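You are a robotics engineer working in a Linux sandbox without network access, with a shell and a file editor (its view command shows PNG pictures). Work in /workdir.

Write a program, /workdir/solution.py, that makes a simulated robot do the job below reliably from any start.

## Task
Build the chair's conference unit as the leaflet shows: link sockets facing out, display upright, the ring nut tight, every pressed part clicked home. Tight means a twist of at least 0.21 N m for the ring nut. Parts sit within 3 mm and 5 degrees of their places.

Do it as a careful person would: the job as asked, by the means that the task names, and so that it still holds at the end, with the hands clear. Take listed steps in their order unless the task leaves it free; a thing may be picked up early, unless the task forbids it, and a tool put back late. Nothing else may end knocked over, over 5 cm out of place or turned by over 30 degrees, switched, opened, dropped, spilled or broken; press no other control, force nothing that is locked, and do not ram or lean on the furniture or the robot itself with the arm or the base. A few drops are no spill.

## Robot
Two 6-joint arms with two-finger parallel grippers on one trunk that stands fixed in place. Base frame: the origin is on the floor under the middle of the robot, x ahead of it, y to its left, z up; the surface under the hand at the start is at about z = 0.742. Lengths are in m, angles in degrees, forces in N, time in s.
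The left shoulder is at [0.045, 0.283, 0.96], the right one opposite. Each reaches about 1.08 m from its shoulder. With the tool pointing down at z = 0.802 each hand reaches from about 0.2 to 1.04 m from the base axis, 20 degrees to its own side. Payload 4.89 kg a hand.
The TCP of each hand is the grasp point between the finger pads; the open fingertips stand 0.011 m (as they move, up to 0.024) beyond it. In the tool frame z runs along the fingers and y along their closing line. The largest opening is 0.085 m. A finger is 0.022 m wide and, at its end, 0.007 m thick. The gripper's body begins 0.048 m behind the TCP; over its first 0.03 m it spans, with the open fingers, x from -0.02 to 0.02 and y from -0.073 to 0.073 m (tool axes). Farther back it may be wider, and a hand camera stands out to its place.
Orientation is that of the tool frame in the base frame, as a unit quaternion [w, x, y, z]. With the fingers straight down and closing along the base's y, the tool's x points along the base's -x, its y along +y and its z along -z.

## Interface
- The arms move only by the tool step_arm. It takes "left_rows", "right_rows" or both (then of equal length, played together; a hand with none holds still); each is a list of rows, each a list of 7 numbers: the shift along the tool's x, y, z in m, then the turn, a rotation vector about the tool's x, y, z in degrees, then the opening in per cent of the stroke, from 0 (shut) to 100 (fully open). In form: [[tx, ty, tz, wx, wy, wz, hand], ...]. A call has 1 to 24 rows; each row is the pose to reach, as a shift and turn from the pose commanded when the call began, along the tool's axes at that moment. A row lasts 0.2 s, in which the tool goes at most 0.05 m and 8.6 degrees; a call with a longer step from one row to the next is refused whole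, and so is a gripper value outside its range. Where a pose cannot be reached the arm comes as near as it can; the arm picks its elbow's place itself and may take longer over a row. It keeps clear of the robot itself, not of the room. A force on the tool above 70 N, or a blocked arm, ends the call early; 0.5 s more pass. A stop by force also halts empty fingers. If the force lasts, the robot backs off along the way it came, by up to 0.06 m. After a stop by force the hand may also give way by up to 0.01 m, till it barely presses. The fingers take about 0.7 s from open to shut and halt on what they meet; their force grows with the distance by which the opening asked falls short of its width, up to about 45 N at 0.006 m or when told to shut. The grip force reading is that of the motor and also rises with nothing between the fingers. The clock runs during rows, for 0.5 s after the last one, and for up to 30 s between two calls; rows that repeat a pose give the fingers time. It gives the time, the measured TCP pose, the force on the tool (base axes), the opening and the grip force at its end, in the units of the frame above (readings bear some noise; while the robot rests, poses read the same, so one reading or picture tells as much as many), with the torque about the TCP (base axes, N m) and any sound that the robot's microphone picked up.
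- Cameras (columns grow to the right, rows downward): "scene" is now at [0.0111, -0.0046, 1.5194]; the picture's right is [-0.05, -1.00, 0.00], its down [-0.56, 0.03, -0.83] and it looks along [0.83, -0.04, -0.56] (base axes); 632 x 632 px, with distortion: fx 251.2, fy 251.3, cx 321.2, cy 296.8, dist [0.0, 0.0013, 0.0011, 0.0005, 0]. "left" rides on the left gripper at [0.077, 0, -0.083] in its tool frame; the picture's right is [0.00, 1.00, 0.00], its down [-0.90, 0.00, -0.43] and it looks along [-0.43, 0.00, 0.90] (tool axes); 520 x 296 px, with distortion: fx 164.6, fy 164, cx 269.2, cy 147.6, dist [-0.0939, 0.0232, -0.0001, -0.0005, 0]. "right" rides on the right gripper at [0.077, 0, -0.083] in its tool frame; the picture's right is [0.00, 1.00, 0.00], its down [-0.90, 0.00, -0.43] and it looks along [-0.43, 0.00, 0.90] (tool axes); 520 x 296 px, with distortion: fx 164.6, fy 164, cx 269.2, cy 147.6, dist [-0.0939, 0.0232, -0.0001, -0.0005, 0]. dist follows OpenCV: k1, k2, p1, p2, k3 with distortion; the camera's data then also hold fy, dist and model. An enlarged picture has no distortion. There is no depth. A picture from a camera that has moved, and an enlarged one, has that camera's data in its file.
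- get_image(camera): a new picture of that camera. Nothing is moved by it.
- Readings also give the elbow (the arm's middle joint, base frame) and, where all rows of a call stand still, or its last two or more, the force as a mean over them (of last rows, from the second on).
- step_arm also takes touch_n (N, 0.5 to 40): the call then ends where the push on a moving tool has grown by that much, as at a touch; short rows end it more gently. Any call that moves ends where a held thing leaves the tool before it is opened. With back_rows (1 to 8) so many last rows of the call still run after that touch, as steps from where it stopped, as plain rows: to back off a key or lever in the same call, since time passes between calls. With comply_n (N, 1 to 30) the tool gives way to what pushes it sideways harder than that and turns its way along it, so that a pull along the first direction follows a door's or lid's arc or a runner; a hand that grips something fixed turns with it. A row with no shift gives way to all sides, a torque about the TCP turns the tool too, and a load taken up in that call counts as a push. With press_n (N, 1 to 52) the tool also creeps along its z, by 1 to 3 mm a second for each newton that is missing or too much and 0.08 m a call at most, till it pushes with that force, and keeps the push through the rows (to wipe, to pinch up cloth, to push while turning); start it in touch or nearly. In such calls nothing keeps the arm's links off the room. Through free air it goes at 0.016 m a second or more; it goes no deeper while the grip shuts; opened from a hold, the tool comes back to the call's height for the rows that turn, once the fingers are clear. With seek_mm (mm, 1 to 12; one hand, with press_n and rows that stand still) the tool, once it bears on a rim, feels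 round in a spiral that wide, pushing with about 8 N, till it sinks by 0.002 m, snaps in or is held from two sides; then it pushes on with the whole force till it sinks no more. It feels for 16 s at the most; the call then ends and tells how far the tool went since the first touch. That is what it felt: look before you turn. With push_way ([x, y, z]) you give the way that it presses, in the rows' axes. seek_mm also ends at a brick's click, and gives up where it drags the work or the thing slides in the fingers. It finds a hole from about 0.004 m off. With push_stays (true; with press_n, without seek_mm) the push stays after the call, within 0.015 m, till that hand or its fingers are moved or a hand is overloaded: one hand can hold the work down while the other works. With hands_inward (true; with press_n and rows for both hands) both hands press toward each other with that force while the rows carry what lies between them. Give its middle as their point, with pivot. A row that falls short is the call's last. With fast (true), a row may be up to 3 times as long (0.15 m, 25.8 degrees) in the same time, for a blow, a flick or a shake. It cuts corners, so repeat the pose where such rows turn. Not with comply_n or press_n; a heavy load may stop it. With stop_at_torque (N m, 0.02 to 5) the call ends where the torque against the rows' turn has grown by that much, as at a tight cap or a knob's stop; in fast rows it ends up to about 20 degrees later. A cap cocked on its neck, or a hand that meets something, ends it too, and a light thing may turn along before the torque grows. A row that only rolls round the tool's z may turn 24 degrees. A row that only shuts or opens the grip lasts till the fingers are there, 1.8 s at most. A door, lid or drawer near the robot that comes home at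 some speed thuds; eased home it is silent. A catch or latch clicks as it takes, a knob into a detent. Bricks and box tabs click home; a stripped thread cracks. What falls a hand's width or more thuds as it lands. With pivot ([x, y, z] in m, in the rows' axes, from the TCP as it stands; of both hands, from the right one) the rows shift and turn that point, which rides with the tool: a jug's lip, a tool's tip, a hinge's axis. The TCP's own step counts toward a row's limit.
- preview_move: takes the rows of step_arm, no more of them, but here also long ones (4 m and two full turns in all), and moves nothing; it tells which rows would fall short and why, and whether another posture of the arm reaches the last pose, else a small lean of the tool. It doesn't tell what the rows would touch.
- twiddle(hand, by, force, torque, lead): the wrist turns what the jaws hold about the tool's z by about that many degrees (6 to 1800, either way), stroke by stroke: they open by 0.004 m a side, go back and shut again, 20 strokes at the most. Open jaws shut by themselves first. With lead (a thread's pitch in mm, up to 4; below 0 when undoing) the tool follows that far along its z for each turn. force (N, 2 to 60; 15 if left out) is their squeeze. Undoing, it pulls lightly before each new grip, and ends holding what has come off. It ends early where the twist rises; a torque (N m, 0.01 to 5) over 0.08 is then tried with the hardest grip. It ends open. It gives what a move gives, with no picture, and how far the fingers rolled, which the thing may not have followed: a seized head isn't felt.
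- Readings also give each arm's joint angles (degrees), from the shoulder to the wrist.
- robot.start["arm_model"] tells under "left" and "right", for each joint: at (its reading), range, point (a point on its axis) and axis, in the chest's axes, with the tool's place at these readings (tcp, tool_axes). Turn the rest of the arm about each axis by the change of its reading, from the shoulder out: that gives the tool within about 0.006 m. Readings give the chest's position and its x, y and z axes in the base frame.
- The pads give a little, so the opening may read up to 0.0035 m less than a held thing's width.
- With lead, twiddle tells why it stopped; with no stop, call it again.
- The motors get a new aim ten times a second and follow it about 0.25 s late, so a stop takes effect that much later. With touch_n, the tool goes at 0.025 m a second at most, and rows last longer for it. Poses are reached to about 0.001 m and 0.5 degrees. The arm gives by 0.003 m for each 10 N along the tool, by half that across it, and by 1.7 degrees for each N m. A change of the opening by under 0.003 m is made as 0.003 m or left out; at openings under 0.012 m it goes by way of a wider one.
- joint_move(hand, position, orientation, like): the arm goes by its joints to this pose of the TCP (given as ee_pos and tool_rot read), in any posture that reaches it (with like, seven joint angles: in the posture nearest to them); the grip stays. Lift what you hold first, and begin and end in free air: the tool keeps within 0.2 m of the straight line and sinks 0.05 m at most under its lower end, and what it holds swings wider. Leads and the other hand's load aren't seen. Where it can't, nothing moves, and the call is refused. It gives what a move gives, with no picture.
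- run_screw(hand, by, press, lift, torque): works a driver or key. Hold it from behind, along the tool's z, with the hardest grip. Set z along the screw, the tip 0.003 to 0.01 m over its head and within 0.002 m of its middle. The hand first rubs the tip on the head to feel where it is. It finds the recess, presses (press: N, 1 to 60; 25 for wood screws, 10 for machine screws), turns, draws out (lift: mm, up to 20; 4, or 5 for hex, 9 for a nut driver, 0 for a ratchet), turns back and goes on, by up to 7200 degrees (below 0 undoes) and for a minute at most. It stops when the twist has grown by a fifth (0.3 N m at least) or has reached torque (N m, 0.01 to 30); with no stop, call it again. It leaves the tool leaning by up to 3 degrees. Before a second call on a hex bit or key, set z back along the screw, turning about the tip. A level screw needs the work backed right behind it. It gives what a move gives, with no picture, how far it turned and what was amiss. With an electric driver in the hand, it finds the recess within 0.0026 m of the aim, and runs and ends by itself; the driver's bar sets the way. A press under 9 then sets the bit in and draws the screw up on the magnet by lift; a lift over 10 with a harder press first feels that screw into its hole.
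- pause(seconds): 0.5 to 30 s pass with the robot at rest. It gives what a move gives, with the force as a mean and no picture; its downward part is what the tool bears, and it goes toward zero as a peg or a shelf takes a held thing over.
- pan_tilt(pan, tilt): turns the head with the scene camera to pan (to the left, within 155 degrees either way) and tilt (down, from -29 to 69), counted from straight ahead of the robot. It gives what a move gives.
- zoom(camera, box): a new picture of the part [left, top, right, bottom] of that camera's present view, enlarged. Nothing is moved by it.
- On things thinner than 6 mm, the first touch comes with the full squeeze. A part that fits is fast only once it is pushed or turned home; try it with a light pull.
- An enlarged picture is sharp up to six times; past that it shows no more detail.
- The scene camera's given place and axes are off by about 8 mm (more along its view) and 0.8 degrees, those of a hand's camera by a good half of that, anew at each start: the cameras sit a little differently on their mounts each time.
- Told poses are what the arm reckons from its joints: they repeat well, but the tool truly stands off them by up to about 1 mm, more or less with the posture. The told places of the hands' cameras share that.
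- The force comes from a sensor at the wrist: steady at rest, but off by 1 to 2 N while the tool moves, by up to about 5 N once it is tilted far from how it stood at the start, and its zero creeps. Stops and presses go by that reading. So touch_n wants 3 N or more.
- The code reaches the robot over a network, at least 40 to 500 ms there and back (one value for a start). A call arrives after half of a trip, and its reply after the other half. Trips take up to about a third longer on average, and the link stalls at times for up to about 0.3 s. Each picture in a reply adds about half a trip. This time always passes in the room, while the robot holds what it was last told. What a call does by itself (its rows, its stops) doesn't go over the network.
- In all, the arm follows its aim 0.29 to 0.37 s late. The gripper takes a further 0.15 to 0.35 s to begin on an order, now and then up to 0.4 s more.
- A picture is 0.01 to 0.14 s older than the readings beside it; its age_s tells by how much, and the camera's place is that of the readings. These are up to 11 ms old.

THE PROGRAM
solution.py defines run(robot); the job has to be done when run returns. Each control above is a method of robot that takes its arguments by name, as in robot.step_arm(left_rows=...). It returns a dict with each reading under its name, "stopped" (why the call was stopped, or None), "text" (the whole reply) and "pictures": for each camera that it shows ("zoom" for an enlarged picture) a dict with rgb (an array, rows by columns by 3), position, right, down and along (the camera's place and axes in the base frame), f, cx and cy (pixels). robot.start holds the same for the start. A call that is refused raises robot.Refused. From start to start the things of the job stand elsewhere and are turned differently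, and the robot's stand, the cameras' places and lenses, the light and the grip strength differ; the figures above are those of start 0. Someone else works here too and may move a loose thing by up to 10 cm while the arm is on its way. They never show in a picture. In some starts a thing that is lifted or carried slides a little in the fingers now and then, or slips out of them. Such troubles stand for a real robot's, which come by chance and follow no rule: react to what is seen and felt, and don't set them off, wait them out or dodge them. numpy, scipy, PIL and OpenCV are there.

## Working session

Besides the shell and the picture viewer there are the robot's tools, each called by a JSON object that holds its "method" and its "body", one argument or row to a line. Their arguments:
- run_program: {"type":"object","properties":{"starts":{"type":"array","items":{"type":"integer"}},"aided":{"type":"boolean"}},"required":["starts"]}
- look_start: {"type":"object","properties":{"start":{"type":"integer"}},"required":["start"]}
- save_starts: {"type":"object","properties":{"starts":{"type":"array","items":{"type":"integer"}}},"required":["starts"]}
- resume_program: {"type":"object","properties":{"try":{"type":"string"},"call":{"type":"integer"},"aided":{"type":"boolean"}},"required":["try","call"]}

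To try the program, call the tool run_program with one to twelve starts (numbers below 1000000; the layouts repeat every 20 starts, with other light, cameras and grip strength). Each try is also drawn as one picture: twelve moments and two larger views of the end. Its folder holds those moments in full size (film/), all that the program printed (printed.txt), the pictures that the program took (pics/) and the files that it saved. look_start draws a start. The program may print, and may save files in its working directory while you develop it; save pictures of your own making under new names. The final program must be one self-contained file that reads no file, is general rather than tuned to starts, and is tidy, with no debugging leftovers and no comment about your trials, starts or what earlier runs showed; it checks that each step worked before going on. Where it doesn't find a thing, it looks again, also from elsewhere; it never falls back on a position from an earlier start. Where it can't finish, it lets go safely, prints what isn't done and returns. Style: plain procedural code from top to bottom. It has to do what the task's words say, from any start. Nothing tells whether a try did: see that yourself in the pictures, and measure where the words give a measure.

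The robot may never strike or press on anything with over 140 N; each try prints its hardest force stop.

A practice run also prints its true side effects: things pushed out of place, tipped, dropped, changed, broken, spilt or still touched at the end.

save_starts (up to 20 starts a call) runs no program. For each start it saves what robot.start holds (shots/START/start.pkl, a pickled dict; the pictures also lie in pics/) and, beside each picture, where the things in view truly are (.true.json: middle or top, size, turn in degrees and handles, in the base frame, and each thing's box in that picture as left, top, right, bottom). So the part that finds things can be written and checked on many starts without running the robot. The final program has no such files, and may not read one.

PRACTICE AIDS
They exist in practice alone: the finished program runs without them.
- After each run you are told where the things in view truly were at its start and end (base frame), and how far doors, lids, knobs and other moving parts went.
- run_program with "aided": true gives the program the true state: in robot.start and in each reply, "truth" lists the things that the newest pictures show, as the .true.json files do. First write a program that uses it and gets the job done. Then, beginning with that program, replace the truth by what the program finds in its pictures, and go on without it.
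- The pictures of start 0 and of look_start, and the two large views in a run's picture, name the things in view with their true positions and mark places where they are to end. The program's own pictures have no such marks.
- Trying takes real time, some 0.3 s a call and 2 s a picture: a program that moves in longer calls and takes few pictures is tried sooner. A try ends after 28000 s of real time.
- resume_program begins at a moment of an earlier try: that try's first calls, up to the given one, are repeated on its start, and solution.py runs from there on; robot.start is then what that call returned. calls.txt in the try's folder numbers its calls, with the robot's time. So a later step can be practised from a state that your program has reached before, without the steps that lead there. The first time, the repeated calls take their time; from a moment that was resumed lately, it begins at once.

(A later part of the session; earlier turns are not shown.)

```bash
cd /workdir; cat src/g_look.py src/h_seek.py
```

```text
# ---------------------------------------------------------------- looking at the work

def unit_solids():
    """The shell with the parts that are built in."""
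    return SHAPES["shell"] + [solid for name in state["built"] for solid in moved(SHAPES[kind(name)], *SEATS[name])]


def scenery(but):
    """The solids and the pose of the unit and of each loose thing but one."""
    return [(unit_solids() if name == "shell" else SHAPES[kind(name)], pose) for name, pose in state["where"].items() if name != but]


def hide_known(view, but):
    for solids, pose in scenery(but):
        for solid in solids:
            hide(view, carry(pose, hull_points([solid])))


def overview():
    """With both arms parked, a wide and sharp picture of the table, joined from eight enlargements."""
    for hand in HANDS:
        park(hand)
    lens = state["lens"]["scene"]
    scale = min(lens["f"], lens["cx"] / 0.912, (lens["rgb"].shape[1] - lens["cx"]) / 0.912)
    half = 0.235 * scale
    tiles = [enlarged("scene", [u - half, v - half, u + half, v + half]) for v in lens["cy"] + scale * np.array([0, 0.25])
             for u in lens["cx"] + scale * np.array([-0.675, -0.225, 0.225, 0.675])]
    first, last = tiles[0], tiles[-1]
    size = [first["cx"], first["cy"]] + np.subtract(last["rgb"].shape[1::-1], [last["cx"], last["cy"]]) * first["f"] / last["f"]
    joined = np.zeros((int(size[1]), int(size[0]), 3), np.uint8)
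    for tile in reversed(tiles):
        k = first["f"] / tile["f"]
        placing = np.array([[k, 0, first["cx"] - k * tile["cx"]], [0, k, first["cy"] - k * tile["cy"]]])
        cv2.warpAffine(tile["rgb"], placing, joined.shape[1::-1], joined, cv2.INTER_CUBIC, cv2.BORDER_TRANSPARENT)
    return view_of("scene", dict(first, rgb=joined))


def viewpoint(hand, target, heading, pitch, distance):
    """A tool pose from which the camera sees the target clear of the fingers; it leans farther where the reach needs that."""
    for lean in np.arange(pitch, 46, 3):
        pose = pointing(heading, lean)
        pose[:3, 3] = target - carry(pose @ CAMERA, [0, -0.2 * distance, distance])
        if posture(hand, pose)[0] < ARM_SPAN + 15:
            break
    return drawn_in(hand, pose)


def sighting(view, pose):
    """The shell's edge points and where a picture shows them."""
    points, _ = visible_edges(SHAPES["shell"], pose, view)
    return view, points, project(view, carry(pose, points))


def solve_mount(camera, sightings, slack):
    """Finds how a camera sits on its mount, and the shell's pose, from sightings that must agree; gives the misfit in pixels."""
    shell = state["where"]["shell"]

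    def misfit(x):
        state["mount"][camera] = twist(x[:6] * slack[:6])
        state["where"]["shell"] = shell @ shift(*(x[6:9] * slack[6:9])) @ turn(z=x[9] * slack[9])
        return np.concatenate([(project(view, carry(state["where"]["shell"], points)) - pixels).ravel() * 3 / np.sqrt(len(points))
                               for view, points, pixels in sightings] + [x])

    return np.sqrt((misfit(least_squares(misfit, np.zeros(10)).x)[:-10] ** 2).sum() / 9 / len(sightings))


def trace_unit(view, slack):
    """Seeks the unit all round its last known pose."""
    solids = unit_solids()
    pose = sweep(solids, state["where"]["shell"], [view], (130, 130, 0), 3.5, np.arange(-45, 46, 3))
    pose, share = fit(solids, pose, [view], slack, (6, 4, 3, 2, 2))
    log("trace", view["camera"], between(state["where"]["shell"], pose), share); overlay(view, [(solids, pose)], "trace")  #dbg
    if share < 0.45:
        raise Trouble("the unit was not found")
    return pose


def find_shell():
    """The shell's rough pose, as the head sees it, or else a hand from high over the mat."""
    view = overview()
    shell = find(view, "shell", busy_spots(view))
    for hand in HANDS:
        if shell is None:
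            place = np.r_[state["shoulder"][hand][:2] * [1, 0.6] + [800, 0], state["table"]]
            use(hand)
            travel(hand, viewpoint(hand, place, 0, 0, 400))
            view = snap(hand, place[None], 400)
            shell = find(view, "shell", busy_spots(view))
    if shell is None:
        raise Trouble("the shell was not found")
    return shell


def calibrate(hand):
    """Looks at the shell from five sides to find the hand camera's true place, the table's height and the shell's pose."""
    use(hand)
    solids, shell = SHAPES["shell"], state["where"]["shell"]
    ahead, sightings = azimuth_to(hand, shell[:3, 3]), []
    travel(hand, viewpoint(hand, shell[:3, 3], ahead, 0, 280))
    shell = state["where"]["shell"] = trace_unit(snap(hand, carry(shell, hull_points(solids)), 80), [10, 10, 10, 0, 0, 3])
    for heading, pitch, distance in ((0, 0, 280), (80, 0, 180), (0, 28, 180), (-80, 0, 180), (0, -12, 190)):
        travel(hand, viewpoint(hand, shell[:3, 3], ahead + heading, pitch, distance))
        view = snap(hand, carry(shell, hull_points(solids)), 12)
        pose = sweep(solids, shell, [view], (24, 24, 12), 3, (-2, 0, 2))
        pose, share = fit(solids, pose, [view], [8, 8, 8, 2, 2, 3], (4, 3, 2, 2, 2))
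        log("cal", between(shell, pose), share, len(sighting(view, pose)[1])); overlay(view, [(solids, pose)], "cal")  #dbg
        if share > 0.6:
            sightings.append(sighting(view, pose))
    if len(sightings) < 4 or solve_mount(hand, sightings, [6, 6, 10, 0.6, 0.6, 0.6, 50, 50, 30, 20]) > 1.2:
        raise Trouble("the views of the shell do not agree")
    log("CAL", hand, between(np.eye(4), state["mount"][hand]), state["where"]["shell"][:3, 3], yaw_of(state["where"]["shell"]))  #dbg
    state["table"] = state["heights"][hand] = state["heights"]["scene"] = state["where"]["shell"][2, 3]
    return state["where"]["shell"]


def get_bearings():
    """Finds the shell, calibrates the three cameras on it, and finds the other things."""
    state["mount"] = {camera: np.eye(4) for camera in (*HANDS, "scene")}
    state["where"] = {"shell": find_shell()}
    before = calibrate("left")
    view = overview()
    from_head = sighting(view, trace_unit(view, [20, 20, 20, 0, 0, 3]))
    if np.abs(between(before, calibrate("right"))).max() > 5:
        raise Trouble("the shell has been moved")
    solve_mount("scene", [from_head], [6, 6, 10, 0.6, 0.6, 0.6, 0.1, 0.1, 0.1, 0.02])
    note_things(view)


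def note_things(view):
    """Notes where a picture shows the leaflet and the parts that are not built in yet."""
    state["where"] = {"shell": state["where"]["shell"]}
    hide_known(view, None)
    view["new"] = unlike_mat(view) & changed(view, state.setdefault("first sight", view["smooth"]))
    state["where"].update(find_all(view, ["leaflet"] + [name for name in reversed(SEATS) if name not in state["built"]]))
    state["overview"] = dict(view, edges={})
    log_things(view)  #dbg


def look_again():
    """Finds the unit and the loose things anew, since any of them may have been moved. A fallen part may hide the unit."""
    view = overview()
    state["table"] = state["where"]["shell"][2, 3] = state["heights"]["scene"]
    with suppress(Trouble):
        state["where"]["shell"] = trace_unit(view, [4, 4, 0, 0, 0, 3])
    note_things(view)


def measure_unit(hand, screens=()):
    """Measures the unit's pose from where the hand is."""
    solids, before = unit_solids(), state["where"]["shell"]
    view = snap(hand, carry(before, hull_points(SHAPES["shell"])), 0)
    view["screens"] += screens
    shell, share = fit(solids, before, [view], [2, 2, 1, 0.1, 0.1, 1])
    if share < 0.5:
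        other = fit(solids, sweep(solids, before, [view], (16, 16, 0), 1.5, np.arange(-9, 10, 1.5)), [view], [2, 2, 1, 0.1, 0.1, 1])
        shell, share = other if other[1] > share + 0.1 else (shell, share)
    log("unit", between(before, shell), share); overlay(view, [(solids, shell)], "unit")  #dbg
    if share < 0.33:
        raise Trouble("the unit is not where it was seen")
    state["where"]["shell"] = shell


def seat_of(name):
    return state["where"]["shell"] @ shift(*SEATS[name])


def near_seat(name, pose):
    """Whether a part stands straight in its seat at that pose, but for what pressing or screwing has yet to do."""
    highest = DEPTHS[name][1] + 3 if name in PRESSED else 8.5 if name == "nut" else 2.8
    limits = [2.5, 2.5, highest, 4, 4, 8 if name in ANY_WAY else 4]
    return any((np.abs(between(seat, pose)) < limits).all() for seat in alike(name, seat_of(name)))


def sits_right(hand, name):
    """Whether the hand sees a part in its seat."""
    solids, seat = SHAPES[name][:2] if name == "gooseneck" else SHAPES[kind(name)], seat_of(name)
    view = snap(hand, carry(seat, hull_points(solids)), 10)
    view["screens"].append((unit_solids(), state["where"]["shell"]))
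    pose = sweep(solids, seat @ shift(z=3), [view], (0.5, 0.5, 5), 0.5)
    pose, share = fit(solids, pose, [view], [0.5, 0.5, 3, 2, 2, 0 if name in ANY_WAY else 2])
    log("SEATED", name, between(seat, pose), share, true_seat(name)); overlay(view, [(solids, pose)], "seated" + name)  #dbg
    return share > 0.35 and near_seat(name, pose)




# ---------------------------------------------------------------- seeking a part that is lost or has fallen

def nearer_hand(place):
    return min(HANDS, key=lambda hand: np.linalg.norm(place - state["shoulder"][hand]) + 60 * (hand != state["hand"]))


def look_from(hand, pose, place, margin):
    """A picture of a place, taken with the open hand at that pose; None where there is no room for the hand."""
    if clearance(hand, pose, STROKE, obstacles(None)) < 8:
        return None
    use(hand)
    rise(hand)
    state["opening"][hand] = STROKE
    travel(hand, pose)
    return snap(hand, place[None], margin)


def hide_known_edges(view, but):
    """Marks the edges of the known things in a picture, so that they are not taken for those of another."""
    view["screens"], lines = scenery(but), []
    for solids, pose in scenery(but):
        alone = dict(view, screens=[])
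        pose, _ = fit(solids, pose, [alone], [2, 2, 0.5, 0.1, 0.1, 2])
        points, tangents = visible_edges(solids, pose, alone)
        half = np.clip(np.ptp(hull_points(solids), axis=0).max() / 60, 1.5, 3.5)
        lines += list(project(view, carry(pose, np.stack([points - half * tangents, points + half * tangents], axis=1))))
    cv2.polylines(view["open"], [np.rint(line).astype(np.int32) for line in lines], False, 0, 4)


def look_round(name, place):
    """Pictures of a place from three sides, in which to seek a part. Close to the leaflet, its print is left out."""
    hand, size, leaflet, views = nearer_hand(place), size_of(name), state["where"].get("leaflet"), []
    for heading in azimuth_to(hand, place) + np.array([-75, 0, 75, 38, -38]):
        view = len(views) < 3 and look_from(hand, viewpoint(hand, place, heading, 20, 150 + size / 2), place, size / 2 + 25)
        if view:
            views.append(view)
    [overlay(v, [], "ins%d%s" % (k, name)) for k, v in enumerate(views)]; log("ROUND", name, place, size)  #dbg
    for view in views:
        if leaflet is not None and local(leaflet, place)[1] > -70:
            hide(view, carry(leaflet @ shift(y=-8), hull_points(SHAPES["leaflet"])))
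        hide_known_edges(view, name)
    return views


def cells(points):
    return tuple(np.clip(np.rint(points[..., k] / 4).astype(int) + 400, 0, 799) for k in (0, 1))


def relief(but):
    """The height of the table and of the known things, cell by cell."""
    points, heights = obstacles(but), np.full((800, 800), state["table"], np.float32)
    np.maximum.at(heights, cells(points), points[:, 2])
    return cv2.morphologyEx(heights, cv2.MORPH_CLOSE, np.ones((3, 3)))


def rated(solids, pose, views, heights):
    """How many edges in the pictures a pose explains, the pose, and the share of its edges that are found."""
    skin = carry(pose, cloud(solids))
    floating = (skin[:, 2] - heights[cells(skin)]).min() > 6
    sunk = np.mean(skin[:, 2] < cv2.erode(heights, np.ones((3, 3)))[cells(skin)] - 4) > 0.15
    if floating or sunk or skin[:, 2].min() < state["table"] - 4:
        return -999, pose, 0.0
    count = sum(len(visible_edges(solids, pose, view)[0]) for view in views)
    share = np.mean([fit(solids, pose, [view], [0.6, 0.6, 0.3, 0.2, 0.2, 0.3])[1] for view in views]) * min(1, count / 60)
    return (share - 0.5) * count, pose, share


def lies_on_table(name, place, views):
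    """The best pose of a part near a place for each way that it can lie on the table."""
    spacing = np.clip(200 / size_of(name), 3, 10)
    for rest in [flip @ rest for rest in [resting(name)] + tumbles(name) for flip in (turn(), turn(z=180))]:
        pose, _ = settle_on_table(name, laid_at(name, rest, place), views, 16, 2, np.arange(0, 180, spacing))
        pose, _ = settle_on_table(name, pose, views, 3, 0.7, spacing * np.arange(-1, 1.1, 0.25))
        yield fit(SHAPES[kind(name)], pose, views, [2, 2, 0.3, 0.5, 0.5, 3], (4, 3, 2, 2))[0]


def dropped(name, pose, views, heights):
    """Lets a part's model down on the known things at a grid of places round its pose; gives the best match with the pictures."""
    solids, size = SHAPES[kind(name)], size_of(name)
    step = min(1.5 + size / 16, 9)
    grid, skin = lattice((10 + 0.3 * size, 10 + 0.3 * size, 0), step), cloud(solids)
    skin = carry(pose, skin[::len(skin) // 200 + 1]) + grid[:, None]
    grid[:, 2] = np.percentile(heights[cells(skin)] - skin[..., 2], 97, axis=1)
    middle = grid[len(grid) // 2]
    return best_shift(solids, shift(*middle) @ pose, views, grid - middle, step)


def lies_on_things(name, place, views, heights):
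    """The best poses of a part that lies on or against the known things near a place, tilted in any way."""
    solids, size = SHAPES[kind(name)], size_of(name)
    tilts = [turn()] + [turn(*(k * min(18, 2600 / size) * axis)) for axis in np.eye(2) for k in (-2, -1, 1, 2)]
    for rest in [turn(z=quarter) @ rest for rest in [resting(name)] + tumbles(name) for quarter in range(0, 360, 90)]:
        _, pose = best_of(dropped(name, laid_at(name, turn(z=yaw) @ tilt @ rest, place), views, heights)
                          for yaw in np.arange(0, 90, min(15, 1500 / size)) for tilt in tilts)
        for angle in (10, 7, 4, 2) if size < 150 else (5, 3, 2, 1):
            step = 0.6 + angle * size / 200
            for axis in np.eye(3)[::-1]:
                _, pose = best_of(best_shift(solids, spun(solids, pose, k * angle * axis), views, step * lattice((2, 2, 2), 1), step)
                                  for k in (-1, 0, 1))
        for reaches in ((6, 4, 3), (3, 2, 2)):
            pose, _ = fit(solids, pose, views, [3, 3, 3, 8, 8, 8], reaches)
        if name in ANY_WAY:
            pose = pose @ turn(z=np.degrees(np.arctan2(-pose[2, 0], pose[2, 1])) + 180 * (name == "gooseneck"))
        yield pose


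def lie_of(name, place, views):
    """The pose that explains most edges in close pictures of a part near a place, and the share of its edges that are found."""
    solids, heights = SHAPES[kind(name)], relief(name)
    options = [rated(solids, pose, views, heights) for pose in lies_on_table(name, place, views)]
    if best_of(options)[2] < 0.7 and np.linalg.norm((obstacles(name) - place)[:, :2], axis=1).min() < size_of(name):
        tilted = [rated(solids, pose, views, heights) for pose in lies_on_things(name, place, views, heights)]
        options += [(0.8 * merit, pose, share) for merit, pose, share in tilted if share > 0.6]
    log("lies", [(round(lean_of(pose)), round(pose[2, 3]), round(float(share), 2), round(merit)) for merit, pose, share in sorted(options, key=lambda o: -o[0])[:4]])  #dbg
    return best_of(options)[1:]


def inspect(name, place):
    """Looks at a place from three sides; if the part lies there, whichever way up, notes its pose and says so."""
    views = look_round(name, place)
    if not views:
        return False
    pose, share = lie_of(name, place, views)
    log("INSPECT", name, place, carry(pose, middle_of(SHAPES[kind(name)])), lean_of(pose), share, [(t["centre"], t.get("tilt")) for t in trues(name)]); overlay(views[0], [(SHAPES[kind(name)], pose)], "lie" + name)  #dbg
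    if share > 0.5:
        state["where"][name] = pose
    return share > 0.5


def unlike_mat(view):
    """The open pixels within the mat's outline that do not show the mat."""
    return cv2.erode(mat_area(view), np.ones((15, 15))) & cv2.erode(view["open"], np.ones((7, 7))) & (1 - coloured(view, "mat"))


def changed(view, before):
    """The open pixels that do not show what an earlier picture from the same pose did."""
    low, high = (spread(before, np.ones((5, 5))) for spread in (cv2.erode, cv2.dilate))
    differs = ((view["smooth"] < 0.9 * low - 5) | (view["smooth"] > 1.1 * high + 5)).any(axis=2) * view["open"]
    return cv2.morphologyEx(cv2.morphologyEx(differs, cv2.MORPH_OPEN, np.ones((2, 2))), cv2.MORPH_CLOSE, np.ones((11, 11)))


def strays(view, name, marked):
    """Places where patches of the marked pixels have about the part's size and colours, likeliest first."""
    count, labels, sizes, centres = cv2.connectedComponentsWithStats(cv2.morphologyEx(marked, cv2.MORPH_OPEN, np.ones((3, 3))))
    alike = np.max([coloured(view, colour) for colour, _, _ in LOOKS[kind(name)]], axis=0)
    girth = np.prod(np.ptp(hull_points(SHAPES[kind(name)]), axis=0)) ** (1 / 3)
    heights, depths, found = relief(name), np.arange(100, 1600, 2), []
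    for k in range(1, count):
        ray = carry(eye(view), depths[:, None] * np.r_[(centres[k] - view["centre"]) / view["f"], 1])
        hit = np.argmax(ray[:, 2] < heights[cells(ray)] + 10)
        ratio = np.sqrt(sizes[k, cv2.CC_STAT_AREA]) * depths[hit] / view["f"] / girth
        found.append(((0.3 + alike[labels == k].mean()) * min(ratio, 1 / ratio) ** 2 * (hit > 0), ray[hit]))
    log("strays", sorted([(round(float(score), 2), place.round().tolist()) for score, place in found if score > 0.05])[::-1][:6])  #dbg
    return [place for score, place in sorted(found, key=lambda entry: -entry[0]) if score > 0.12 and within_reach(place)][:3]


def unit_from_above(hand):
    middle = carry(state["where"]["shell"], [0, -10, 20])
    distance = 470 if "gooseneck" in state["built"] else 230
    return look_from(hand, viewpoint(hand, middle, yaw_of(state["where"]["shell"]) + 90, -6, distance), middle, 115)


def remember_unit():
    """Keeps a picture of the unit, against which a part that falls on it will stand out."""
    state["portrait"] = unit_from_above(state["hand"])
    if state["portrait"]: overlay(state["portrait"], [], "before")  #dbg


def strays_on_unit(name):
    view = state["portrait"] and unit_from_above(state["portrait"]["camera"])
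    if view: overlay(view, [], "after" + name)  #dbg
    return strays(view, name, changed(view, state["portrait"]["smooth"])) if view else []


def strays_near(name, place, height):
    """Places where a hand sees something like the part, from that high over a point of the table."""
    hand = nearer_hand(place)
    view = look_from(hand, viewpoint(hand, place, azimuth_to(hand, place), 0, height), place, 0.7 * height)
    if view is None:
        return []
    hide_known(view, name)
    return strays(view, name, unlike_mat(view))


def likely_places(name):
    """Where a part may lie: at its last place, on the unit, where the head sees something new, and all over the mat."""
    middle, view, unit = middle_of(SHAPES[kind(name)]), state["overview"], state["where"]["shell"][:3, 3]
    if name in state["where"]:
        place = carry(state["where"].pop(name), middle)
        yield place
        yield from strays_near(name, place, 220)
    yield from strays_on_unit(name)
    yield from strays(view, name, view["new"])
    yield from (place for place in strays(view, name, unlike_mat(view)) if np.linalg.norm(place - unit) < 540)
    for offset in [(x, y, 0) for x in (60, -200) for y in (0, -300, 300)]:
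        yield from strays_near(name, unit + offset, 300)
    yield carry(seat_of(name), middle)


def seek(name):
    if not any(inspect(name, place) for place in likely_places(name)):
        raise Trouble(f"the {name} was not found")
```

```bash
cd /workdir; cat src/a_head.py src/b_shapes.py src/c_model.py
```

```text
"""Builds the chair's conference unit in the order of its leaflet.

Lengths are in mm, angles in degrees, poses are 4 x 4 matrices in the base frame.
A part's own frame has its origin under its middle, x to the unit's right, y to its rear, z up.
"""
from contextlib import suppress

import cv2
import numpy as np
from scipy.optimize import least_squares
from scipy.spatial.transform import Rotation

HANDS = ("left", "right")
UP = np.array([0.0, 0.0, 1.0])
state = {}


class Trouble(Exception):
    """A step did not work out."""


# ---------------------------------------------------------------- poses

def shift(x=0.0, y=0.0, z=0.0):
    pose = np.eye(4)
    pose[:3, 3] = x, y, z
    return pose


def turn(x=0.0, y=0.0, z=0.0):
    pose = np.eye(4)
    pose[:3, :3] = Rotation.from_rotvec([x, y, z], degrees=True).as_matrix()
    return pose


def twist(six):
    return shift(*six[:3]) @ turn(*six[3:])


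def between(a, b):
    """Shift and turn that lead from pose a to pose b, along a's axes."""
    step = np.linalg.inv(a) @ b
    return np.r_[step[:3, 3], Rotation.from_matrix(step[:3, :3]).as_rotvec(degrees=True)]


def carry(pose, points):
    return np.asarray(points, float) @ pose[:3, :3].T + pose[:3, 3]


def local(pose, points):
    return (np.asarray(points, float) - pose[:3, 3]) @ pose[:3, :3]


def unit_vector(vector):
    return vector / np.linalg.norm(vector)


def yaw_of(pose):
    return np.degrees(np.arctan2(pose[1, 0], pose[0, 0]))


def heading_of(pose):
    """The way that a tool faces, whatever its pitch."""
    return np.degrees(np.arctan2(-pose[0, 1], pose[1, 1]))


def lean_of(pose):
    return np.degrees(np.arccos(np.clip(pose[2, 2], -1, 1)))


def upright(x, y, yaw):
    return shift(x, y, state["table"]) @ turn(z=yaw)


def pointing(heading, pitch):
    """Tool axes with the fingers down, swung by pitch toward the heading; the camera is behind."""
    return turn(z=heading) @ turn(y=180 - pitch)


# ---------------------------------------------------------------- the parts

def box(x, y, wide, deep, corner=0.0):
    return x, y, wide, deep, corner


def disc(x, y, across):
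    return x, y, across, across, across / 2


def shrunk(shape, by):
    x, y, wide, deep, corner = shape
    return x, y, wide - 2 * by, deep - 2 * by, max(corner - by, 0)


def loft(levels, holes=(), faint=()):
    """A solid through shapes at rising heights; at the faint heights no edge shows in pictures."""
    corners = [(x + side * wide / 2, y + side * deep / 2, z) for z, (x, y, wide, deep, _) in levels for side in (-1, 1)]
    return {"z": np.array([z for z, _ in levels], float), "shapes": np.array([shape for _, shape in levels], float),
            "bounds": np.array([np.min(corners, axis=0), np.max(corners, axis=0)]),
            "shown": [z not in faint for z, _ in levels], "holes": holes}


def slab(low, high, shape, bevel=0.0, holes=(), faint=()):
    top = [(high - abs(bevel), shape), (high, shrunk(shape, bevel))] if bevel else [(high, shape)]
    return loft([(low, shape)] + top, holes, faint)


def turned(profile, holes=(), faint=()):
    return loft([(z, disc(0, 0, across)) for z, across in profile], holes, faint)


def bore(shape):
    """A chamfered hole in a part's underside."""
    return loft([(0, shrunk(shape, -1)), (1, shape), (7, shape)], faint=(7,))


def frame(x, y, wide, deep, high):
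    return slab(6, high, box(x, y, wide + 5.3, deep + 5.3), holes=[slab(6, high, box(x, y, wide, deep))])


SHAPES = {
    "shell": [loft([(0, box(0, -16.5, 200, 163)), (7, box(0, -17, 200, 164)), (33.6, box(0, 0, 200, 129.6))], faint=(7,),
                   holes=[slab(6, 33.6, box(0, 0, 192.2, 122.2)),
                          *[slab(12, 33.6, box(x, 63, 22, 6), faint=(12, 33.6)) for x in (-6, 32)]]),
              slab(6, 14, disc(-58, 16, 36.2), holes=[slab(6, 14, disc(-58, 16, 29), -1.4)]),
              frame(-52, -38, 51, 27, 11), frame(-6, 49.4, 23.1, 23.1, 12), frame(32, 49.4, 23.1, 23.1, 12),
              *[slab(6, 12.7, disc(x, y, 8.8)) for x, y in ((-2, 15), (58, 15), (82, -49), (-2, -49), (82, -8))],
              slab(6, 34, disc(74, 44, 22)),
              slab(34, 53, disc(74, 44, 17.6), 1.2, [slab(35, 53, disc(74, 44, 12.4), faint=(35,))], faint=(34,))],
    "driver": [turned([(0, 25.8), (1.2, 28.1), (11.8, 28.1), (20.6, 45.8), (29.6, 45.8), (30.5, 43.6)], faint=(30.5,),
                      holes=[turned([(23.6, 13.8), (30.5, 40)], faint=(30.5,))])],
    "ballast": [loft([(0, box(0, 0, 46, 24, 0.5)), (1, box(0, 0, 48, 26, 1.5)), (21, box(0, 0, 48, 26, 1.5)),
                      (22, box(0, 0, 46, 24, 0.5))])],
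    "socket": [slab(0, 20.3, box(0, 0, 21.7, 21.7)), slab(7.5, 20, box(0, 13.5, 17.8, 5))],
    "board": [slab(0, 2, box(0, 0, 100, 80, 2), 0, [slab(0, 2, disc(x, y, 6), faint=(0,)) for x, y in ((-42, -32), (42, 9))],
                   faint=(0,)),
              slab(2, 11.1, box(0, 21, 40, 18)), slab(11.1, 17.3, box(0, 21, 28, 6), 0.7),
              slab(2, 3, box(-8, -14, 17.4, 17.4), faint=(2,)), slab(2, 3, box(-34, -6, 8.4, 14.3), faint=(2,)),
              slab(2, 4.5, box(26, -22, 23.6, 17.4)),
              *[slab(2, 8, disc(x, y, 6)) for x, y in ((-30, 20), (-38, 14), (34, 30))]],
    "display": [slab(0, 14, box(0, 0, 76, 42, 2), 0.6), slab(14, 14.02, box(0, 14, 68, 6), faint=(14,))],
    "cover": [slab(5, 12, box(0, 0, 199.3, 129.5, 2), faint=(5,),
                   holes=[slab(5, 12, shape, faint=(5,)) for shape in (disc(-58, 16, 50.2), box(40, 4, 79.2, 45.2, 1), disc(74, 44, 20))]),
              *[slab(12, 17.6, disc(x, -41, 7.8)) for x in (-80, -52, -24)],
              slab(12, 17.6, box(14, -41, 12.2, 7.2)), slab(12, 17.6, box(64, -41, 32, 7.2)),
              slab(12, 20.5, disc(-8, 46, 4.8))],
    "grille": [turned([(0, 48), (5, 48)], faint=(5,)), slab(5, 14, disc(0, 0, 54.7), 1.5), turned([(14, 48.6), (14.3, 48.6)], faint=(14,))],
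    "nut": [slab(0, 10, disc(0, 0, 29.4), holes=[slab(0, 10, disc(0, 0, 19))])],
    "knob": [turned([(0, 20), (1.5, 20.6), (12.5, 20.6), (13.9, 20), (15, 17.8)], [bore(disc(0, 0, 6.2))], faint=(1.5, 12.5, 15))],
    "red key": [slab(0, 12, box(0, 0, 44, 18, 2), 1.2, [bore(box(0, 0, 32.5, 7.4))])],
    "blue key": [slab(0, 12, box(0, 0, 24, 18, 2), 1.2, [bore(box(0, 0, 12.4, 7.4))])],
    "orange key": [slab(0, 12, disc(0, 0, 16.9), 1.2, [bore(disc(0, 0, 8.2))])],
    "yellow key": [slab(0, 12, disc(0, 0, 16.9), 1.2, [bore(disc(0, 0, 8.2))])],
    "green key": [slab(0, 12, disc(0, 0, 16.9), 1.2, [bore(disc(0, 0, 8.2))])],
    "gooseneck": [turned([(0, 9.6), (1.1, 11.8), (12, 11.8)], faint=(12,)), turned([(12, 20.4), (42, 20), (56, 10)], faint=(42,)),
                  turned([(56, 8), (216, 7.6)], faint=(56,)), turned([(216, 9), (224, 18), (234, 16)], faint=(216, 224)),
                  turned([(234, 14.9), (260, 14.9), (262, 11)], faint=(234, 260))],
    "foam": [turned([(0, 26), (28.5, 26), (33.5, 24), (37.7, 18.4), (40.3, 10), (41, 1)], faint=(28.5, 33.5, 37.7, 40.3, 41),
                    holes=[turned([(0, 18.5), (1.7, 15.2), (28, 15.2)], faint=(0, 1.7, 28))])],
    "leaflet": [loft([(0, box(0, 65, 424, 190)), (264, box(0, 119, 424, 4))])],
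}
# The parts in the leaflet's order, with their seats in the shell's frame.
SEATS = {
    "driver": (-58, 16, 6), "ballast": (-52, -38, 6), "socket 1": (-6, 49.4, 6), "socket 2": (32, 49.4, 6),
    "board": (40, -17, 13), "display": (40, 4, 25), "cover": (0, 0, 29), "grille": (-58, 16, 37), "nut": (74, 44, 42),
    "knob": (-8, 46, 42.5), "red key": (64, -41, 42.5), "blue key": (14, -41, 42.5), "orange key": (-24, -41, 42.5),
    "yellow key": (-52, -41, 42.5), "green key": (-80, -41, 42.5), "gooseneck": (74, 44, 41), "foam": (74, 44, 274.5),
}
# Heights above its seat at which a part may first touch, and below which it has found its way in.
DEPTHS = {
    "driver": (9, 3), "ballast": (6, 2.5), "socket": (7, 3), "board": (7, 2.2), "display": (7, 4), "cover": (7, 4),
    "grille": (6, 3.7), "nut": (11, 8.5), "knob": (8, 4.5), "red key": (6, 2.5), "blue key": (6, 2.5), "orange key": (6, 2.5),
    "yellow key": (6, 2.5), "green key": (6, 2.5), "gooseneck": (12, 6), "foam": (29, 10),
}
PRESSED = ("display", "grille", "knob", "red key", "blue key", "orange key", "yellow key", "green key", "gooseneck", "foam")
ROUND = ("driver", "grille", "nut", "knob", "orange key", "yellow key", "green key", "foam")
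ANY_WAY = ROUND + ("gooseneck",)
TWO_WAY = ("ballast", "red key", "blue key")
LYING = shift(z=9.3) @ turn(y=90.4) @ shift(z=-131) @ turn(z=-90)


def kind(name):
    return name.rstrip(" 12")


def resting(name):
    """A part's pose as it lies on the table, counted from the table's point under its middle."""
    return LYING if name == "gooseneck" else np.eye(4)


def tumbles(name):
    """The other ways in which a part can come to lie when it falls."""
    if name in ("board", "cover", "gooseneck"):
        return []
    sides = [turn(x=65 if name == "driver" else 90), turn(y=90), turn(x=-90), turn(y=-90)]
    return sides[:1 if name in ROUND else 2 if name in TWO_WAY else 4] + [turn(x=180)] * (name not in ("ballast", "nut", "foam"))


def fallen(name, pose):
    return name != "gooseneck" and lean_of(pose) > 15


# ---------------------------------------------------------------- outlines of solids

SIGHT_STEPS = np.r_[0.3:3:0.4, 3:20:1.0, 20:90:2.0]


def outside(solid, points):
    """Signed distance from a solid's side wall, at each point's height."""
    x, y, wide, deep, corner = (np.interp(points[..., 2], solid["z"], column) if np.ptp(column) else column[0]
                                for column in solid["shapes"].T)
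    dx = np.abs(points[..., 0] - x) - wide / 2 + corner
    dy = np.abs(points[..., 1] - y) - deep / 2 + corner
    return np.hypot(np.maximum(dx, 0), np.maximum(dy, 0)) + np.minimum(np.maximum(dx, dy), 0) - corner


def depth_in(solid, points):
    """How deep points lie inside a solid; below zero it is about their distance from it."""
    z = points[..., 2]
    depth = np.minimum(-outside(solid, points), np.minimum(solid["z"][-1] - z, z - solid["z"][0]))
    for hole in solid["holes"]:
        depth = np.minimum(depth, np.maximum(outside(hole, points), np.maximum(hole["z"][0] - z, z - hole["z"][-1]) - 1))
    return depth


def border(z, shape, angles):
    """The points of a shape's border at which it faces in the given directions."""
    x, y, wide, deep, corner = shape
    way = np.c_[np.cos(angles), np.sin(angles)]
    return np.c_[[x, y] + np.sign(way) * [wide / 2 - corner, deep / 2 - corner] + corner * way, np.full(len(way), z)]


def rim(z, shape):
    """Points and tangents along a shape's border."""
    x, y, wide, deep, corner = shape
    if max(wide, deep) < 2 * corner + 0.01:
        angles = np.linspace(0, 2 * np.pi, int(np.clip(1.5 * wide, 20, 60)), endpoint=False)
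        return np.c_[border(z, shape, angles), -np.sin(angles), np.cos(angles), 0 * angles]
    found = []
    for nx, ny in ((1, 0), (0, 1), (-1, 0), (0, -1)):
        half = (deep if nx else wide) / 2 - corner - 0.7
        for along in np.linspace(-half, half, int(np.clip(3 * np.sqrt(abs(half)), 4, 30))):
            found.append([x + nx * wide / 2 - ny * along, y + ny * deep / 2 + nx * along, z, -ny, nx, 0])
    return np.array(found)


def flanks(solid, eye):
    """Points and tangents on the lines where a solid's side wall turns away from the eye."""
    angles = np.radians(np.arange(1, 360, 2))
    about = np.c_[-np.sin(angles), np.cos(angles), 0 * angles]
    borders = [border(z, shape, angles) for z, shape in zip(solid["z"], solid["shapes"])]
    found, below = [], None
    for lower, upper, shown in zip(borders, borders[1:], solid["shown"]):
        facing = (np.cross(about, upper - lower) * (eye - lower)).sum(axis=1) > 0
        for i in np.flatnonzero(facing != np.roll(facing, 1)):
            length = np.linalg.norm(upper[i] - lower[i])
            way = (upper[i] - lower[i]) / length
            found += [[*(lower[i] + along * way), *way] for along in np.arange(1.5, length - 1, max(2, length / 30))]
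        if below is not None and not shown:
            found += list(np.c_[lower, about][facing != below][2::5])
        below = facing
    return np.array(found).reshape(-1, 6)


def edges(solids, eye):
    """Points and tangents on the edges of the solids, hidden or not."""
    found = []
    for solid in solids:
        lines = np.vstack([flanks(solid, eye)] + [rim(z, shape) for piece in (solid, *solid["holes"]) for z, shape, shown
                                                  in zip(piece["z"], piece["shapes"], piece["shown"]) if shown])
        found.append(lines[depth_in(solid, lines[:, :3]) > -0.3])
    return np.vstack(found)


def in_sight(solids, points, eye):
    """Which points the eye sees past the solids, all in the solids' frame."""
    rays = eye - points
    rays /= np.linalg.norm(rays, axis=1, keepdims=True)
    seen = np.ones(len(points), bool)
    crossings = (np.array([solid["bounds"] for solid in solids])[:, :, None] - points) / (rays + 1e-9)
    enters = np.maximum(np.minimum(crossings[:, 0], crossings[:, 1]).max(axis=2), SIGHT_STEPS[0])
    leaves = np.maximum(crossings[:, 0], crossings[:, 1]).min(axis=2)
    for k in np.flatnonzero((enters < leaves).any(axis=1)):
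        i, j = np.nonzero((enters[k, :, None] <= SIGHT_STEPS) & (SIGHT_STEPS < leaves[k, :, None]) & seen[:, None])
        seen[i[depth_in(solids[k], points[i] + SIGHT_STEPS[j, None] * rays[i]) > 0.04]] = False
    return seen


def hull_points(solids):
    angles = np.radians(np.arange(7.5, 360, 15))
    return np.vstack([border(z, shape, angles) for solid in solids for z, shape in zip(solid["z"], solid["shapes"])])


def middle_of(solids):
    corners = np.vstack([solid["bounds"] for solid in solids])
    return (corners.min(axis=0) + corners.max(axis=0)) / 2


def size_of(name):
    return np.ptp(np.vstack([solid["bounds"] for solid in SHAPES[kind(name)]]), axis=0).max()


def spun(solids, pose, angles):
    """The pose, turned about the solids' middle by a rotation vector in the base's axes."""
    middle = carry(pose, middle_of(solids))
    return shift(*middle) @ turn(*angles) @ shift(*-middle) @ pose


def grounded(name, pose):
    """The pose, raised or lowered until the part rests on the table."""
    points = np.vstack([hull_points(SHAPES[kind(name)]), np.zeros(3)])
    return shift(z=state["table"] - carry(pose, points)[:, 2].min()) @ pose


def laid_at(name, pose, place):
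    """The pose, shifted so that the part rests on the table with its middle over the place."""
    return grounded(name, shift(*(place[:2] - carry(pose, middle_of(SHAPES[kind(name)]))[:2])) @ pose)


def levelled(name, pose):
    """The nearest pose in which a part lies still on the table."""
    up = max((pose[:3, :3] @ rest[2, :3] for rest in [resting(name)] + tumbles(name)), key=lambda way: way[2])
    angle = np.arccos(min(up[2], 1))
    return grounded(name, spun(SHAPES[kind(name)], pose, np.degrees(np.cross(up, UP) / np.sinc(angle / np.pi))))


def perched(name, pose):
    """Whether a part lies on, or leans against, another thing."""
    return np.linalg.norm(between(levelled(name, pose), pose)) > 4


def moved(solids, x, y, z):
    return [dict(solid, z=solid["z"] + z, shapes=solid["shapes"] + [x, y, 0, 0, 0], bounds=solid["bounds"] + [x, y, z],
                 holes=moved(solid["holes"], x, y, z)) for solid in solids]
```

```bash
cd /workdir; cat src/h_plan.py src/d_arm.py
```

```text
# ---------------------------------------------------------------- choosing hand and grasp

# Where a part is held: x, y, the fingertips' height, and its width for each way that the hand may face.
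GRASPS = {
    "driver": (0, 0, 12, {0: 45}),
    "ballast": (0, 0, 7.5, {0: 48, 90: 26}),
    "socket": (0, 0, 7.5, {0: 22, 180: 22}),
    "board": (0, 21, 12.6, {0: 28, 180: 28}),
    "display": (0, 0, 3, {0: 76, 90: 42, -90: 42}),
    "cover": (-17.5, 14, 7, {0: 36.5, 180: 36.5}),
    "grille": (0, 0, 5.5, {0: 54.5}),
    "nut": (0, 0, 1.5, {0: 29.5}),
    "knob": (0, 0, 2, {0: 20}),
    "red key": (0, 0, 1.5, {0: 44, 90: 18}),
    "blue key": (0, 0, 1.5, {0: 24, 90: 18}),
    "orange key": (0, 0, 1.5, {0: 17}),
    "yellow key": (0, 0, 1.5, {0: 17}),
    "green key": (0, 0, 1.5, {0: 17}),
    "gooseneck": (0, 0, 18, {0: 20.3}),
    "foam": (0, 0, 12, {0: 26}),
}
# How much wider than a part the fingers open: at the least, and where there is room.
LEAST_PLAY, FULL_PLAY = 5, 12


def grasp_pose(name, facing, pitch):
    """The tool's pose in a part's frame; a leaning hand is set so that its pads still cover the part's middle."""
    x, y, low, widths = GRASPS[kind(name)]
    sine, cosine = np.sin(np.radians(pitch)), np.cos(np.radians(pitch))
    ahead = {"socket": -1.5, "cover": np.interp(pitch, [10, 20, 40], [0, 6, 9.5]),
             "gooseneck": 9.5 - 11 * abs(cosine)}.get(kind(name), 11 * sine)
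    return (shift(x, y) @ turn(z=facing) @ shift(0, ahead, low + 11 * sine) @ pointing(90, pitch)
            @ shift(z=-tip_length(widths[facing])))


def usual_grasps(name):
    """The ways to hold a part that stands as it should: the tool's pose in its frame, its width there, and a price."""
    return [(grasp_pose(name, facing, pitch), width, (pitch / 20) ** 2 + 2 * (facing != 0))
            for facing, width in GRASPS[kind(name)][3].items()
            for pitch in (range(40, 61, 5) if name == "gooseneck" else range(0, 46, 5))]


def odd_grasps(name, start, end):
    """More ways to hold a part, across its middle, that keep the fingertips off the table at both of its poses."""
    if name == "gooseneck":
        return [(grasp_pose(name, 0, pitch), GRASPS[name][3][0], 9) for pitch in range(70, 131, 10)]
    points, found = hull_points(SHAPES[kind(name)]), []
    for side in (turn(), turn(z=180), turn(z=90), turn(z=-90), turn(y=90), turn(y=-90)) if tumbles(name) else ():
        along = points @ side[:3, 0]
        width = np.ptp(along)
        middle = (points[along < along.min() + 0.6].mean(axis=0) + points[along > along.max() - 0.6].mean(axis=0)) / 2
        corners = [(x, y, 0) for x in (-11, 11) for y in (-width / 2 - 8, width / 2 + 8)]
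        for pitch in range(0, 360, 5):
            axes = shift(*middle) @ side @ pointing(90, pitch)
            leans, deepest = np.array([180 - lean_of(pose @ axes) for pose in (start, end)]), 8
            if leans.max() > 62 or max(abs((pose @ axes)[2, 1]) for pose in (start, end)) > 0.5:
                continue
            for depth, aside in [(depth, aside) for depth in range(8, -2, -1) for aside in (0, 2, -2, 4, -4, 6, -6)]:
                tips = axes @ shift(aside, 0, depth)
                lowest = min(carry(pose @ tips, corners)[:, 2].min() for pose in (start, end))
                if depth <= min(deepest, 10 - abs(aside)) and lowest > state["table"] + 1.4:
                    found.append((tips @ shift(z=-tip_length(width)), width, 0.5 * (8 - depth) + ((leans / 45) ** 2).sum()))
                    deepest = depth - 3 if perched(name, start) else -np.inf
    return found


def cloud(solids):
    """Points all over the solids' skins."""
    found = []
    for solid in solids:
        axes = [np.linspace(low, high, int(np.clip((high - low) / 3, 3, 30))) for low, high in solid["bounds"].T]
        points = np.vstack([np.stack(np.meshgrid(*axes), axis=-1).reshape(-1, 3)]
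                           + [rim(piece["z"][-1], piece["shapes"][-1])[:, :3] for piece in (solid, *solid["holes"])])
        found.append(points[np.abs(depth_in(solid, points) - 3.4) < 3.6])
    return np.vstack(found)


def obstacles(but):
    return np.vstack([carry(pose, cloud(solids)) for solids, pose in scenery(but)])


def clearance(hand, pose, opening, points):
    """How far hand and wrist stay from the points, and all of them but the fingertips from the table."""
    solids = [slab(-300, -110, disc(0, 0, 110))] + gripper_solids(opening)
    near = local(pose, points)
    near = near[(np.abs(near - [20, 0, -135]) < [90, 100, 170]).all(axis=1)]
    room = [-depth_in(solid, near).max(initial=-10) for solid in solids]
    joints = np.array([*wrist_joints(hand, pose), state["shoulder"][hand]])
    tall = points[points[:, 2] > joints[:, 2].min() - 75]
    for a, b in zip(joints, joints[1:]):
        share = np.clip((tall - a) @ (b - a) / ((b - a) @ (b - a)), 0, 1)
        room.append(np.linalg.norm(tall - a - share[:, None] * (b - a), axis=1).min(initial=75) - 65)
    return min(*room, carry(pose, hull_points(solids[:3]))[:, 2].min() - state["table"] - 5)


def alike(name, pose):
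    """The poses in which a part looks the same."""
    spins = (0,) if abs(pose[2, 2]) < 0.7 else range(0, 360, 15) if name in ANY_WAY else (0, 180) if name in TWO_WAY else (0,)
    return [pose @ turn(z=spin) for spin in spins]


def holds(name, grasps, poses, wanted=6.0):
    """For each hand and grasp that can hold the part at one of the poses: a cost, and the best pose. wanted is room in mm."""
    points, found = obstacles(name), {}
    for hand in HANDS:
        for number, (grasp, width, price) in enumerate(grasps):
            price += (hand != state["hand"]) + 2 * state["tried"].count((name, hand, number))
            costs, best = [price + strain(hand, shift(z=32) @ pose @ grasp) for pose in poses], np.inf
            for i in np.argsort(costs)[:40]:
                if costs[i] >= best:
                    break
                room = clearance(hand, poses[i] @ grasp, min(width + LEAST_PLAY, STROKE), points)
                cost = costs[i] + 1.5 * max(0, wanted - room) ** 2 / wanted
                if room > 0.3 and cost < best:
                    best, found[hand, number] = cost, (cost, poses[i])
    return found


def holds_at_seat(name):
    """The cover is let go a little above its seat, since one finger reaches through its window."""
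    return holds(name, usual_grasps(name), alike(name, seat_of(name) @ shift(z=3.5 * (name == "cover"))), 2.5)


def best_way(grasps, starts, ends):
    """The cheapest hold that serves at both ends, with the part's two poses; else None."""
    ways = [{"hand": hand, "number": number, "grasp": grasps[number][0], "width": grasps[number][1],
             "cost": cost + ends[hand, number][0], "start": pose, "end": ends[hand, number][1]}
            for (hand, number), (cost, pose) in starts.items() if (hand, number) in ends]
    return min(ways, key=lambda way: way["cost"], default=None)


def free_spots(name, pose):
    """Poses of a part on bare mat, tilted like the given one, at places that both arms reach most easily."""
    solids, view = SHAPES[kind(name)], state["overview"]
    radius = np.linalg.norm(hull_points(solids) - middle_of(solids), axis=1).max() + 30
    patch = np.vstack([rim(0, disc(0, 0, 2 * r))[:, :3] for r in np.arange(5, radius, 8)])
    bare = [np.array([x, y]) for x in range(480, 900, 15) for y in range(-360, 600, 15)
            if pixel_values(coloured(view, "mat"), project(view, carry(upright(x, y, 0), patch))).mean() > 0.985]
    places = []
    for place in sorted(bare, key=lambda place: max(np.linalg.norm(state["shoulder"][hand][:2] - place) for hand in HANDS)):
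        if len(places) < 10 and all(np.linalg.norm(place - other) > 70 for other in places):
            places.append(place)
    yaws = (0,) if name in ROUND and not fallen(name, pose) else range(0, 360, 30)
    return [laid_at(name, turn(z=yaw) @ pose, place) for place in places for yaw in yaws]


def righted(name, pose):
    """The pose in which a fallen part is let go so that it tips onto its foot, or from its head onto its side."""
    if lean_of(pose) > 135:
        axis, angle = unit_vector(-pose[:3, 0] * [1, 1, 0]), 90
    else:
        axis, angle = unit_vector(np.cross(pose[:3, 2], UP)), lean_of(pose)
    points = carry(turn(*(angle * axis)) @ pose, hull_points(SHAPES[kind(name)]))
    steady = np.degrees(np.arctan2(np.ptp(points @ np.cross(UP, axis)), np.ptp(points[:, 2])))
    return grounded(name, turn(*(max(angle - 0.4 * steady, 0) * axis)) @ pose)


def next_way(name):
    """The part's next step, and whether it ends in the seat.

    A fallen part is turned up on the mat. If it lies on another thing, or no one grasp serves for the step, it goes
    to a free spot first.
    """
    pose = state["where"][name]
    flat = levelled(name, pose)
    if fallen(name, flat):
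        goal = righted(name, flat)
        grasps, level_grasps = odd_grasps(name, flat, goal), []
        ends = holds(name, grasps, free_spots(name, goal))
    else:
        grasps, level_grasps = usual_grasps(name), usual_grasps(name)
        ends = holds_at_seat(name)
    way = not perched(name, pose) and best_way(grasps, holds(name, grasps, alike(name, pose)), ends)
    if way:
        return way, not fallen(name, flat)
    level_grasps += odd_grasps(name, pose, flat)
    starts, detours = holds(name, level_grasps, alike(name, pose)), []
    for spot in free_spots(name, flat) if starts and ends else ():
        onward = len(detours) < 12 and best_way(grasps, holds(name, grasps, alike(name, spot)), ends)
        way = onward and best_way(level_grasps, starts, holds(name, level_grasps, alike(name, spot)))
        if way:
            detours.append(dict(way, cost=way["cost"] + 2 * onward["cost"]))
    if not detours:
        raise Trouble(f"no hand can take the {name} to its seat")
    return min(detours, key=lambda way: way["cost"]), False
# ---------------------------------------------------------------- the arms

STROKE = 85.0
CAMERA = np.array([[0, -0.9025, -0.4307, 77], [1, 0, 0, 0], [0, -0.4307, 0.9025, -83], [0, 0, 0, 1]])
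ARM_SPAN = 808.0


def call(control, **arguments):
    reply = getattr(state["robot"], control)(**arguments)
    state["last"].update(reply)
    sounds = " ".join(line for line in reply["text"].splitlines() if line.startswith("heard"))
    state["clicked"] |= "snap" in sounds or "click" in sounds
    if sounds or reply["stopped"]: log("!", sounds, reply["stopped"])  #dbg
    return reply


def tool(hand):
    w, x, y, z = state["last"][hand + "_tool_rot"]
    pose = shift(*(1000 * np.array(state["last"][hand + "_ee_pos"])))
    pose[:3, :3] = Rotation.from_quat([x, y, z, w]).as_matrix()
    return pose


def gap(hand):
    return 1000 * state["last"][hand + "_gripper_width"]


def force(hand):
    return np.array(state["last"][hand + "_ft_force"])


def tip_length(opening):
    """How far the fingertips stand beyond the TCP: they swing forward as they close."""
    return np.sqrt(57.5 ** 2 - (opening / 2 - 5.6) ** 2) - 33.1


def wrist_joints(hand, pose):
    """The places of the three wrist joints, from the tool back, with the tool at that pose."""
    side = 1 if hand == "left" else -1
    wrist = carry(pose, [0, 0, -242])
    x, y, _ = wrist - state["shoulder"][hand]
    azimuth = np.arctan2(y, x) + side * np.arcsin(min(1, 134 / np.hypot(x, y)))
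    leftward = np.array([-np.sin(azimuth), np.cos(azimuth), 0])
    bend = wrist - 100 * unit_vector(np.cross(pose[:3, 2], leftward))
    return wrist, bend, bend + 134 * side * leftward


def posture(hand, pose):
    """Distance from shoulder to wrist, and the last joint's angle, with the tool at that pose."""
    wrist, bend, forearm_end = wrist_joints(hand, pose)
    x, y, _ = (wrist - bend) @ pose[:3, :3]
    return np.linalg.norm(forearm_end - state["shoulder"][hand]), np.degrees(np.arctan2(y, -x))


def strain(hand, pose):
    """How awkward a pose is for the arm; infinite where it is out of reach."""
    span, roll = posture(hand, pose)
    if not 330 < span < ARM_SPAN or abs(roll) > 135:
        return np.inf
    return max(0, span - 765) / 15 + (roll / 70) ** 2


def drawn_in(hand, pose):
    """The pose, shifted toward the shoulder until the arm reaches it."""
    inward = np.r_[(state["shoulder"][hand] - pose[:3, 3])[:2], 0]
    while posture(hand, pose)[0] > ARM_SPAN:
        pose = shift(*(3 * unit_vector(inward))) @ pose
    return pose


def within_reach(points):
    return np.min([np.linalg.norm(points - state["shoulder"][hand], axis=-1) for hand in HANDS], axis=0) < 1130


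def azimuth_to(hand, point):
    way = point[:2] - state["shoulder"][hand][:2]
    return np.degrees(np.arctan2(way[1], way[0]))


def play(hand, poses, **options):
    """Runs one row for each pose, and keeps track of the pose that is commanded."""
    percent = float(np.clip(100 * state["opening"][hand] / STROKE, 0, 100))
    steps = [between(state["aim"][hand], pose) / [1000, 1000, 1000, 1, 1, 1] for pose in poses]
    reply = call("step_arm", **{hand + "_rows": [step.tolist() + [percent] for step in steps]}, **options)
    state["aim"][hand] = tool(hand) if reply["stopped"] else poses[-1]
    return reply


def move(hand, *goals, pace=45.0, settle=0, **options):
    """Takes the tool through the goals in straight lines, pace mm a row."""
    path, here = [], state["aim"][hand]
    for goal in goals:
        step = between(here, goal)
        count = int(max(1, np.ceil(np.linalg.norm(step[:3]) / pace), np.ceil(np.linalg.norm(step[3:]) / 8)))
        path += [here @ twist(step * (k + 1) / count) for k in range(count)]
        here = goal
    path += [here] * settle
    for first in range(0, len(path), 24):
        stopped = play(hand, path[first:first + 24], **options)["stopped"]
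        if stopped:
            raise Trouble(f"the {hand} arm was stopped: {stopped}")


def arrive(hand, *goals, pace=45.0):
    """A move that ends at rest in free air, where the force reading is zeroed."""
    move(hand, *goals, pace=pace, settle=3)
    error = between(state["aim"][hand], tool(hand))
    if np.abs(error).max() > 2:
        log("off aim", error)  #dbg
        state["aim"][hand] = tool(hand)
        move(hand, goals[-1], settle=3)
        error = between(state["aim"][hand], tool(hand))
    if np.abs(error).max() > 3:
        state["aim"][hand] = tool(hand)
        raise Trouble(f"the {hand} arm fell short")
    state["aim"][hand] = state["aim"][hand] @ twist(0.3 * error)
    state["tare"] = force(hand)


def raised(hand, pose):
    """The pose, lifted to where the hand and its load pass over everything on the mat."""
    level = state["table"] + (365 if "gooseneck" in state["built"] else 108)
    return drawn_in(hand, shift(z=max(0, level - pose[2, 3])) @ pose)


def rise(hand):
    here = state["aim"][hand]
    lift = (raised(hand, here) - here)[2, 3]
    if lift > 3:
        move(hand, shift(z=min(lift / 2, 25)) @ here, raised(hand, here), pace=25)


def travel(hand, goal):
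    """Goes up, across by way of a point between that is nearer to the robot, and down to the goal."""
    rise(hand)
    here, there = state["aim"][hand], raised(hand, goal)
    (x0, y0, z0), (x1, y1, z1) = here[:3, 3], there[:3, 3]
    headings = []
    for pose in (here, there):
        ahead = azimuth_to(hand, pose[:3, 3])
        headings.append(ahead + (heading_of(pose) - ahead + 180) % 360 - 180)
    start, end = turn(z=-headings[0]) @ here, turn(z=-headings[1]) @ there
    halfway = turn(z=np.mean(headings)) @ start @ twist(between(start, end) / 2)
    halfway[:3, 3] = (x0 + x1) / 2 - 0.1 * abs(y1 - y0), (y0 + y1) / 2, max(z0, z1)
    arrive(hand, drawn_in(hand, halfway), there, there, drawn_in(hand, goal))


def park(hand):
    """Takes an arm out to its side, clear of the other one and of the head's view."""
    side = 1 if hand == "left" else -1
    place = shift(380, side * 640, 1030) @ pointing(side * 30, 0)
    if np.linalg.norm(between(place, state["aim"][hand])) > 10:
        travel(hand, place)


def use(hand):
    park("left" if hand == "right" else "right")
    state["hand"], state["table"] = hand, state["heights"].get(hand, state["table"])


def grip(hand, opening):
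    state["opening"][hand] = opening
    play(hand, [state["aim"][hand]] * 2)


def gripper_solids(opening):
    """Fingers, linkage, body and camera as slabs in the tool's frame."""
    tip, inner = tip_length(opening), opening / 2
    solids = [slab(-110, -48, box(0, 0, 76, 76, 30)), slab(-101, -65, box(77, 0, 40, 32))]
    for side in (-1, 1):
        solids += [slab(tip - 38, tip, box(0, side * (inner + 4), 22.5, 8)),
                   slab(tip - 45, tip - 18, box(0, side * (inner + 8), 28, 14)),
                   slab(tip - 100, tip - 38, box(0, side * (inner + 12), 40, 24)),
                   slab(tip - 100, tip - 44, box(0, side * (inner + 28), 28, 18))]
    return solids
```

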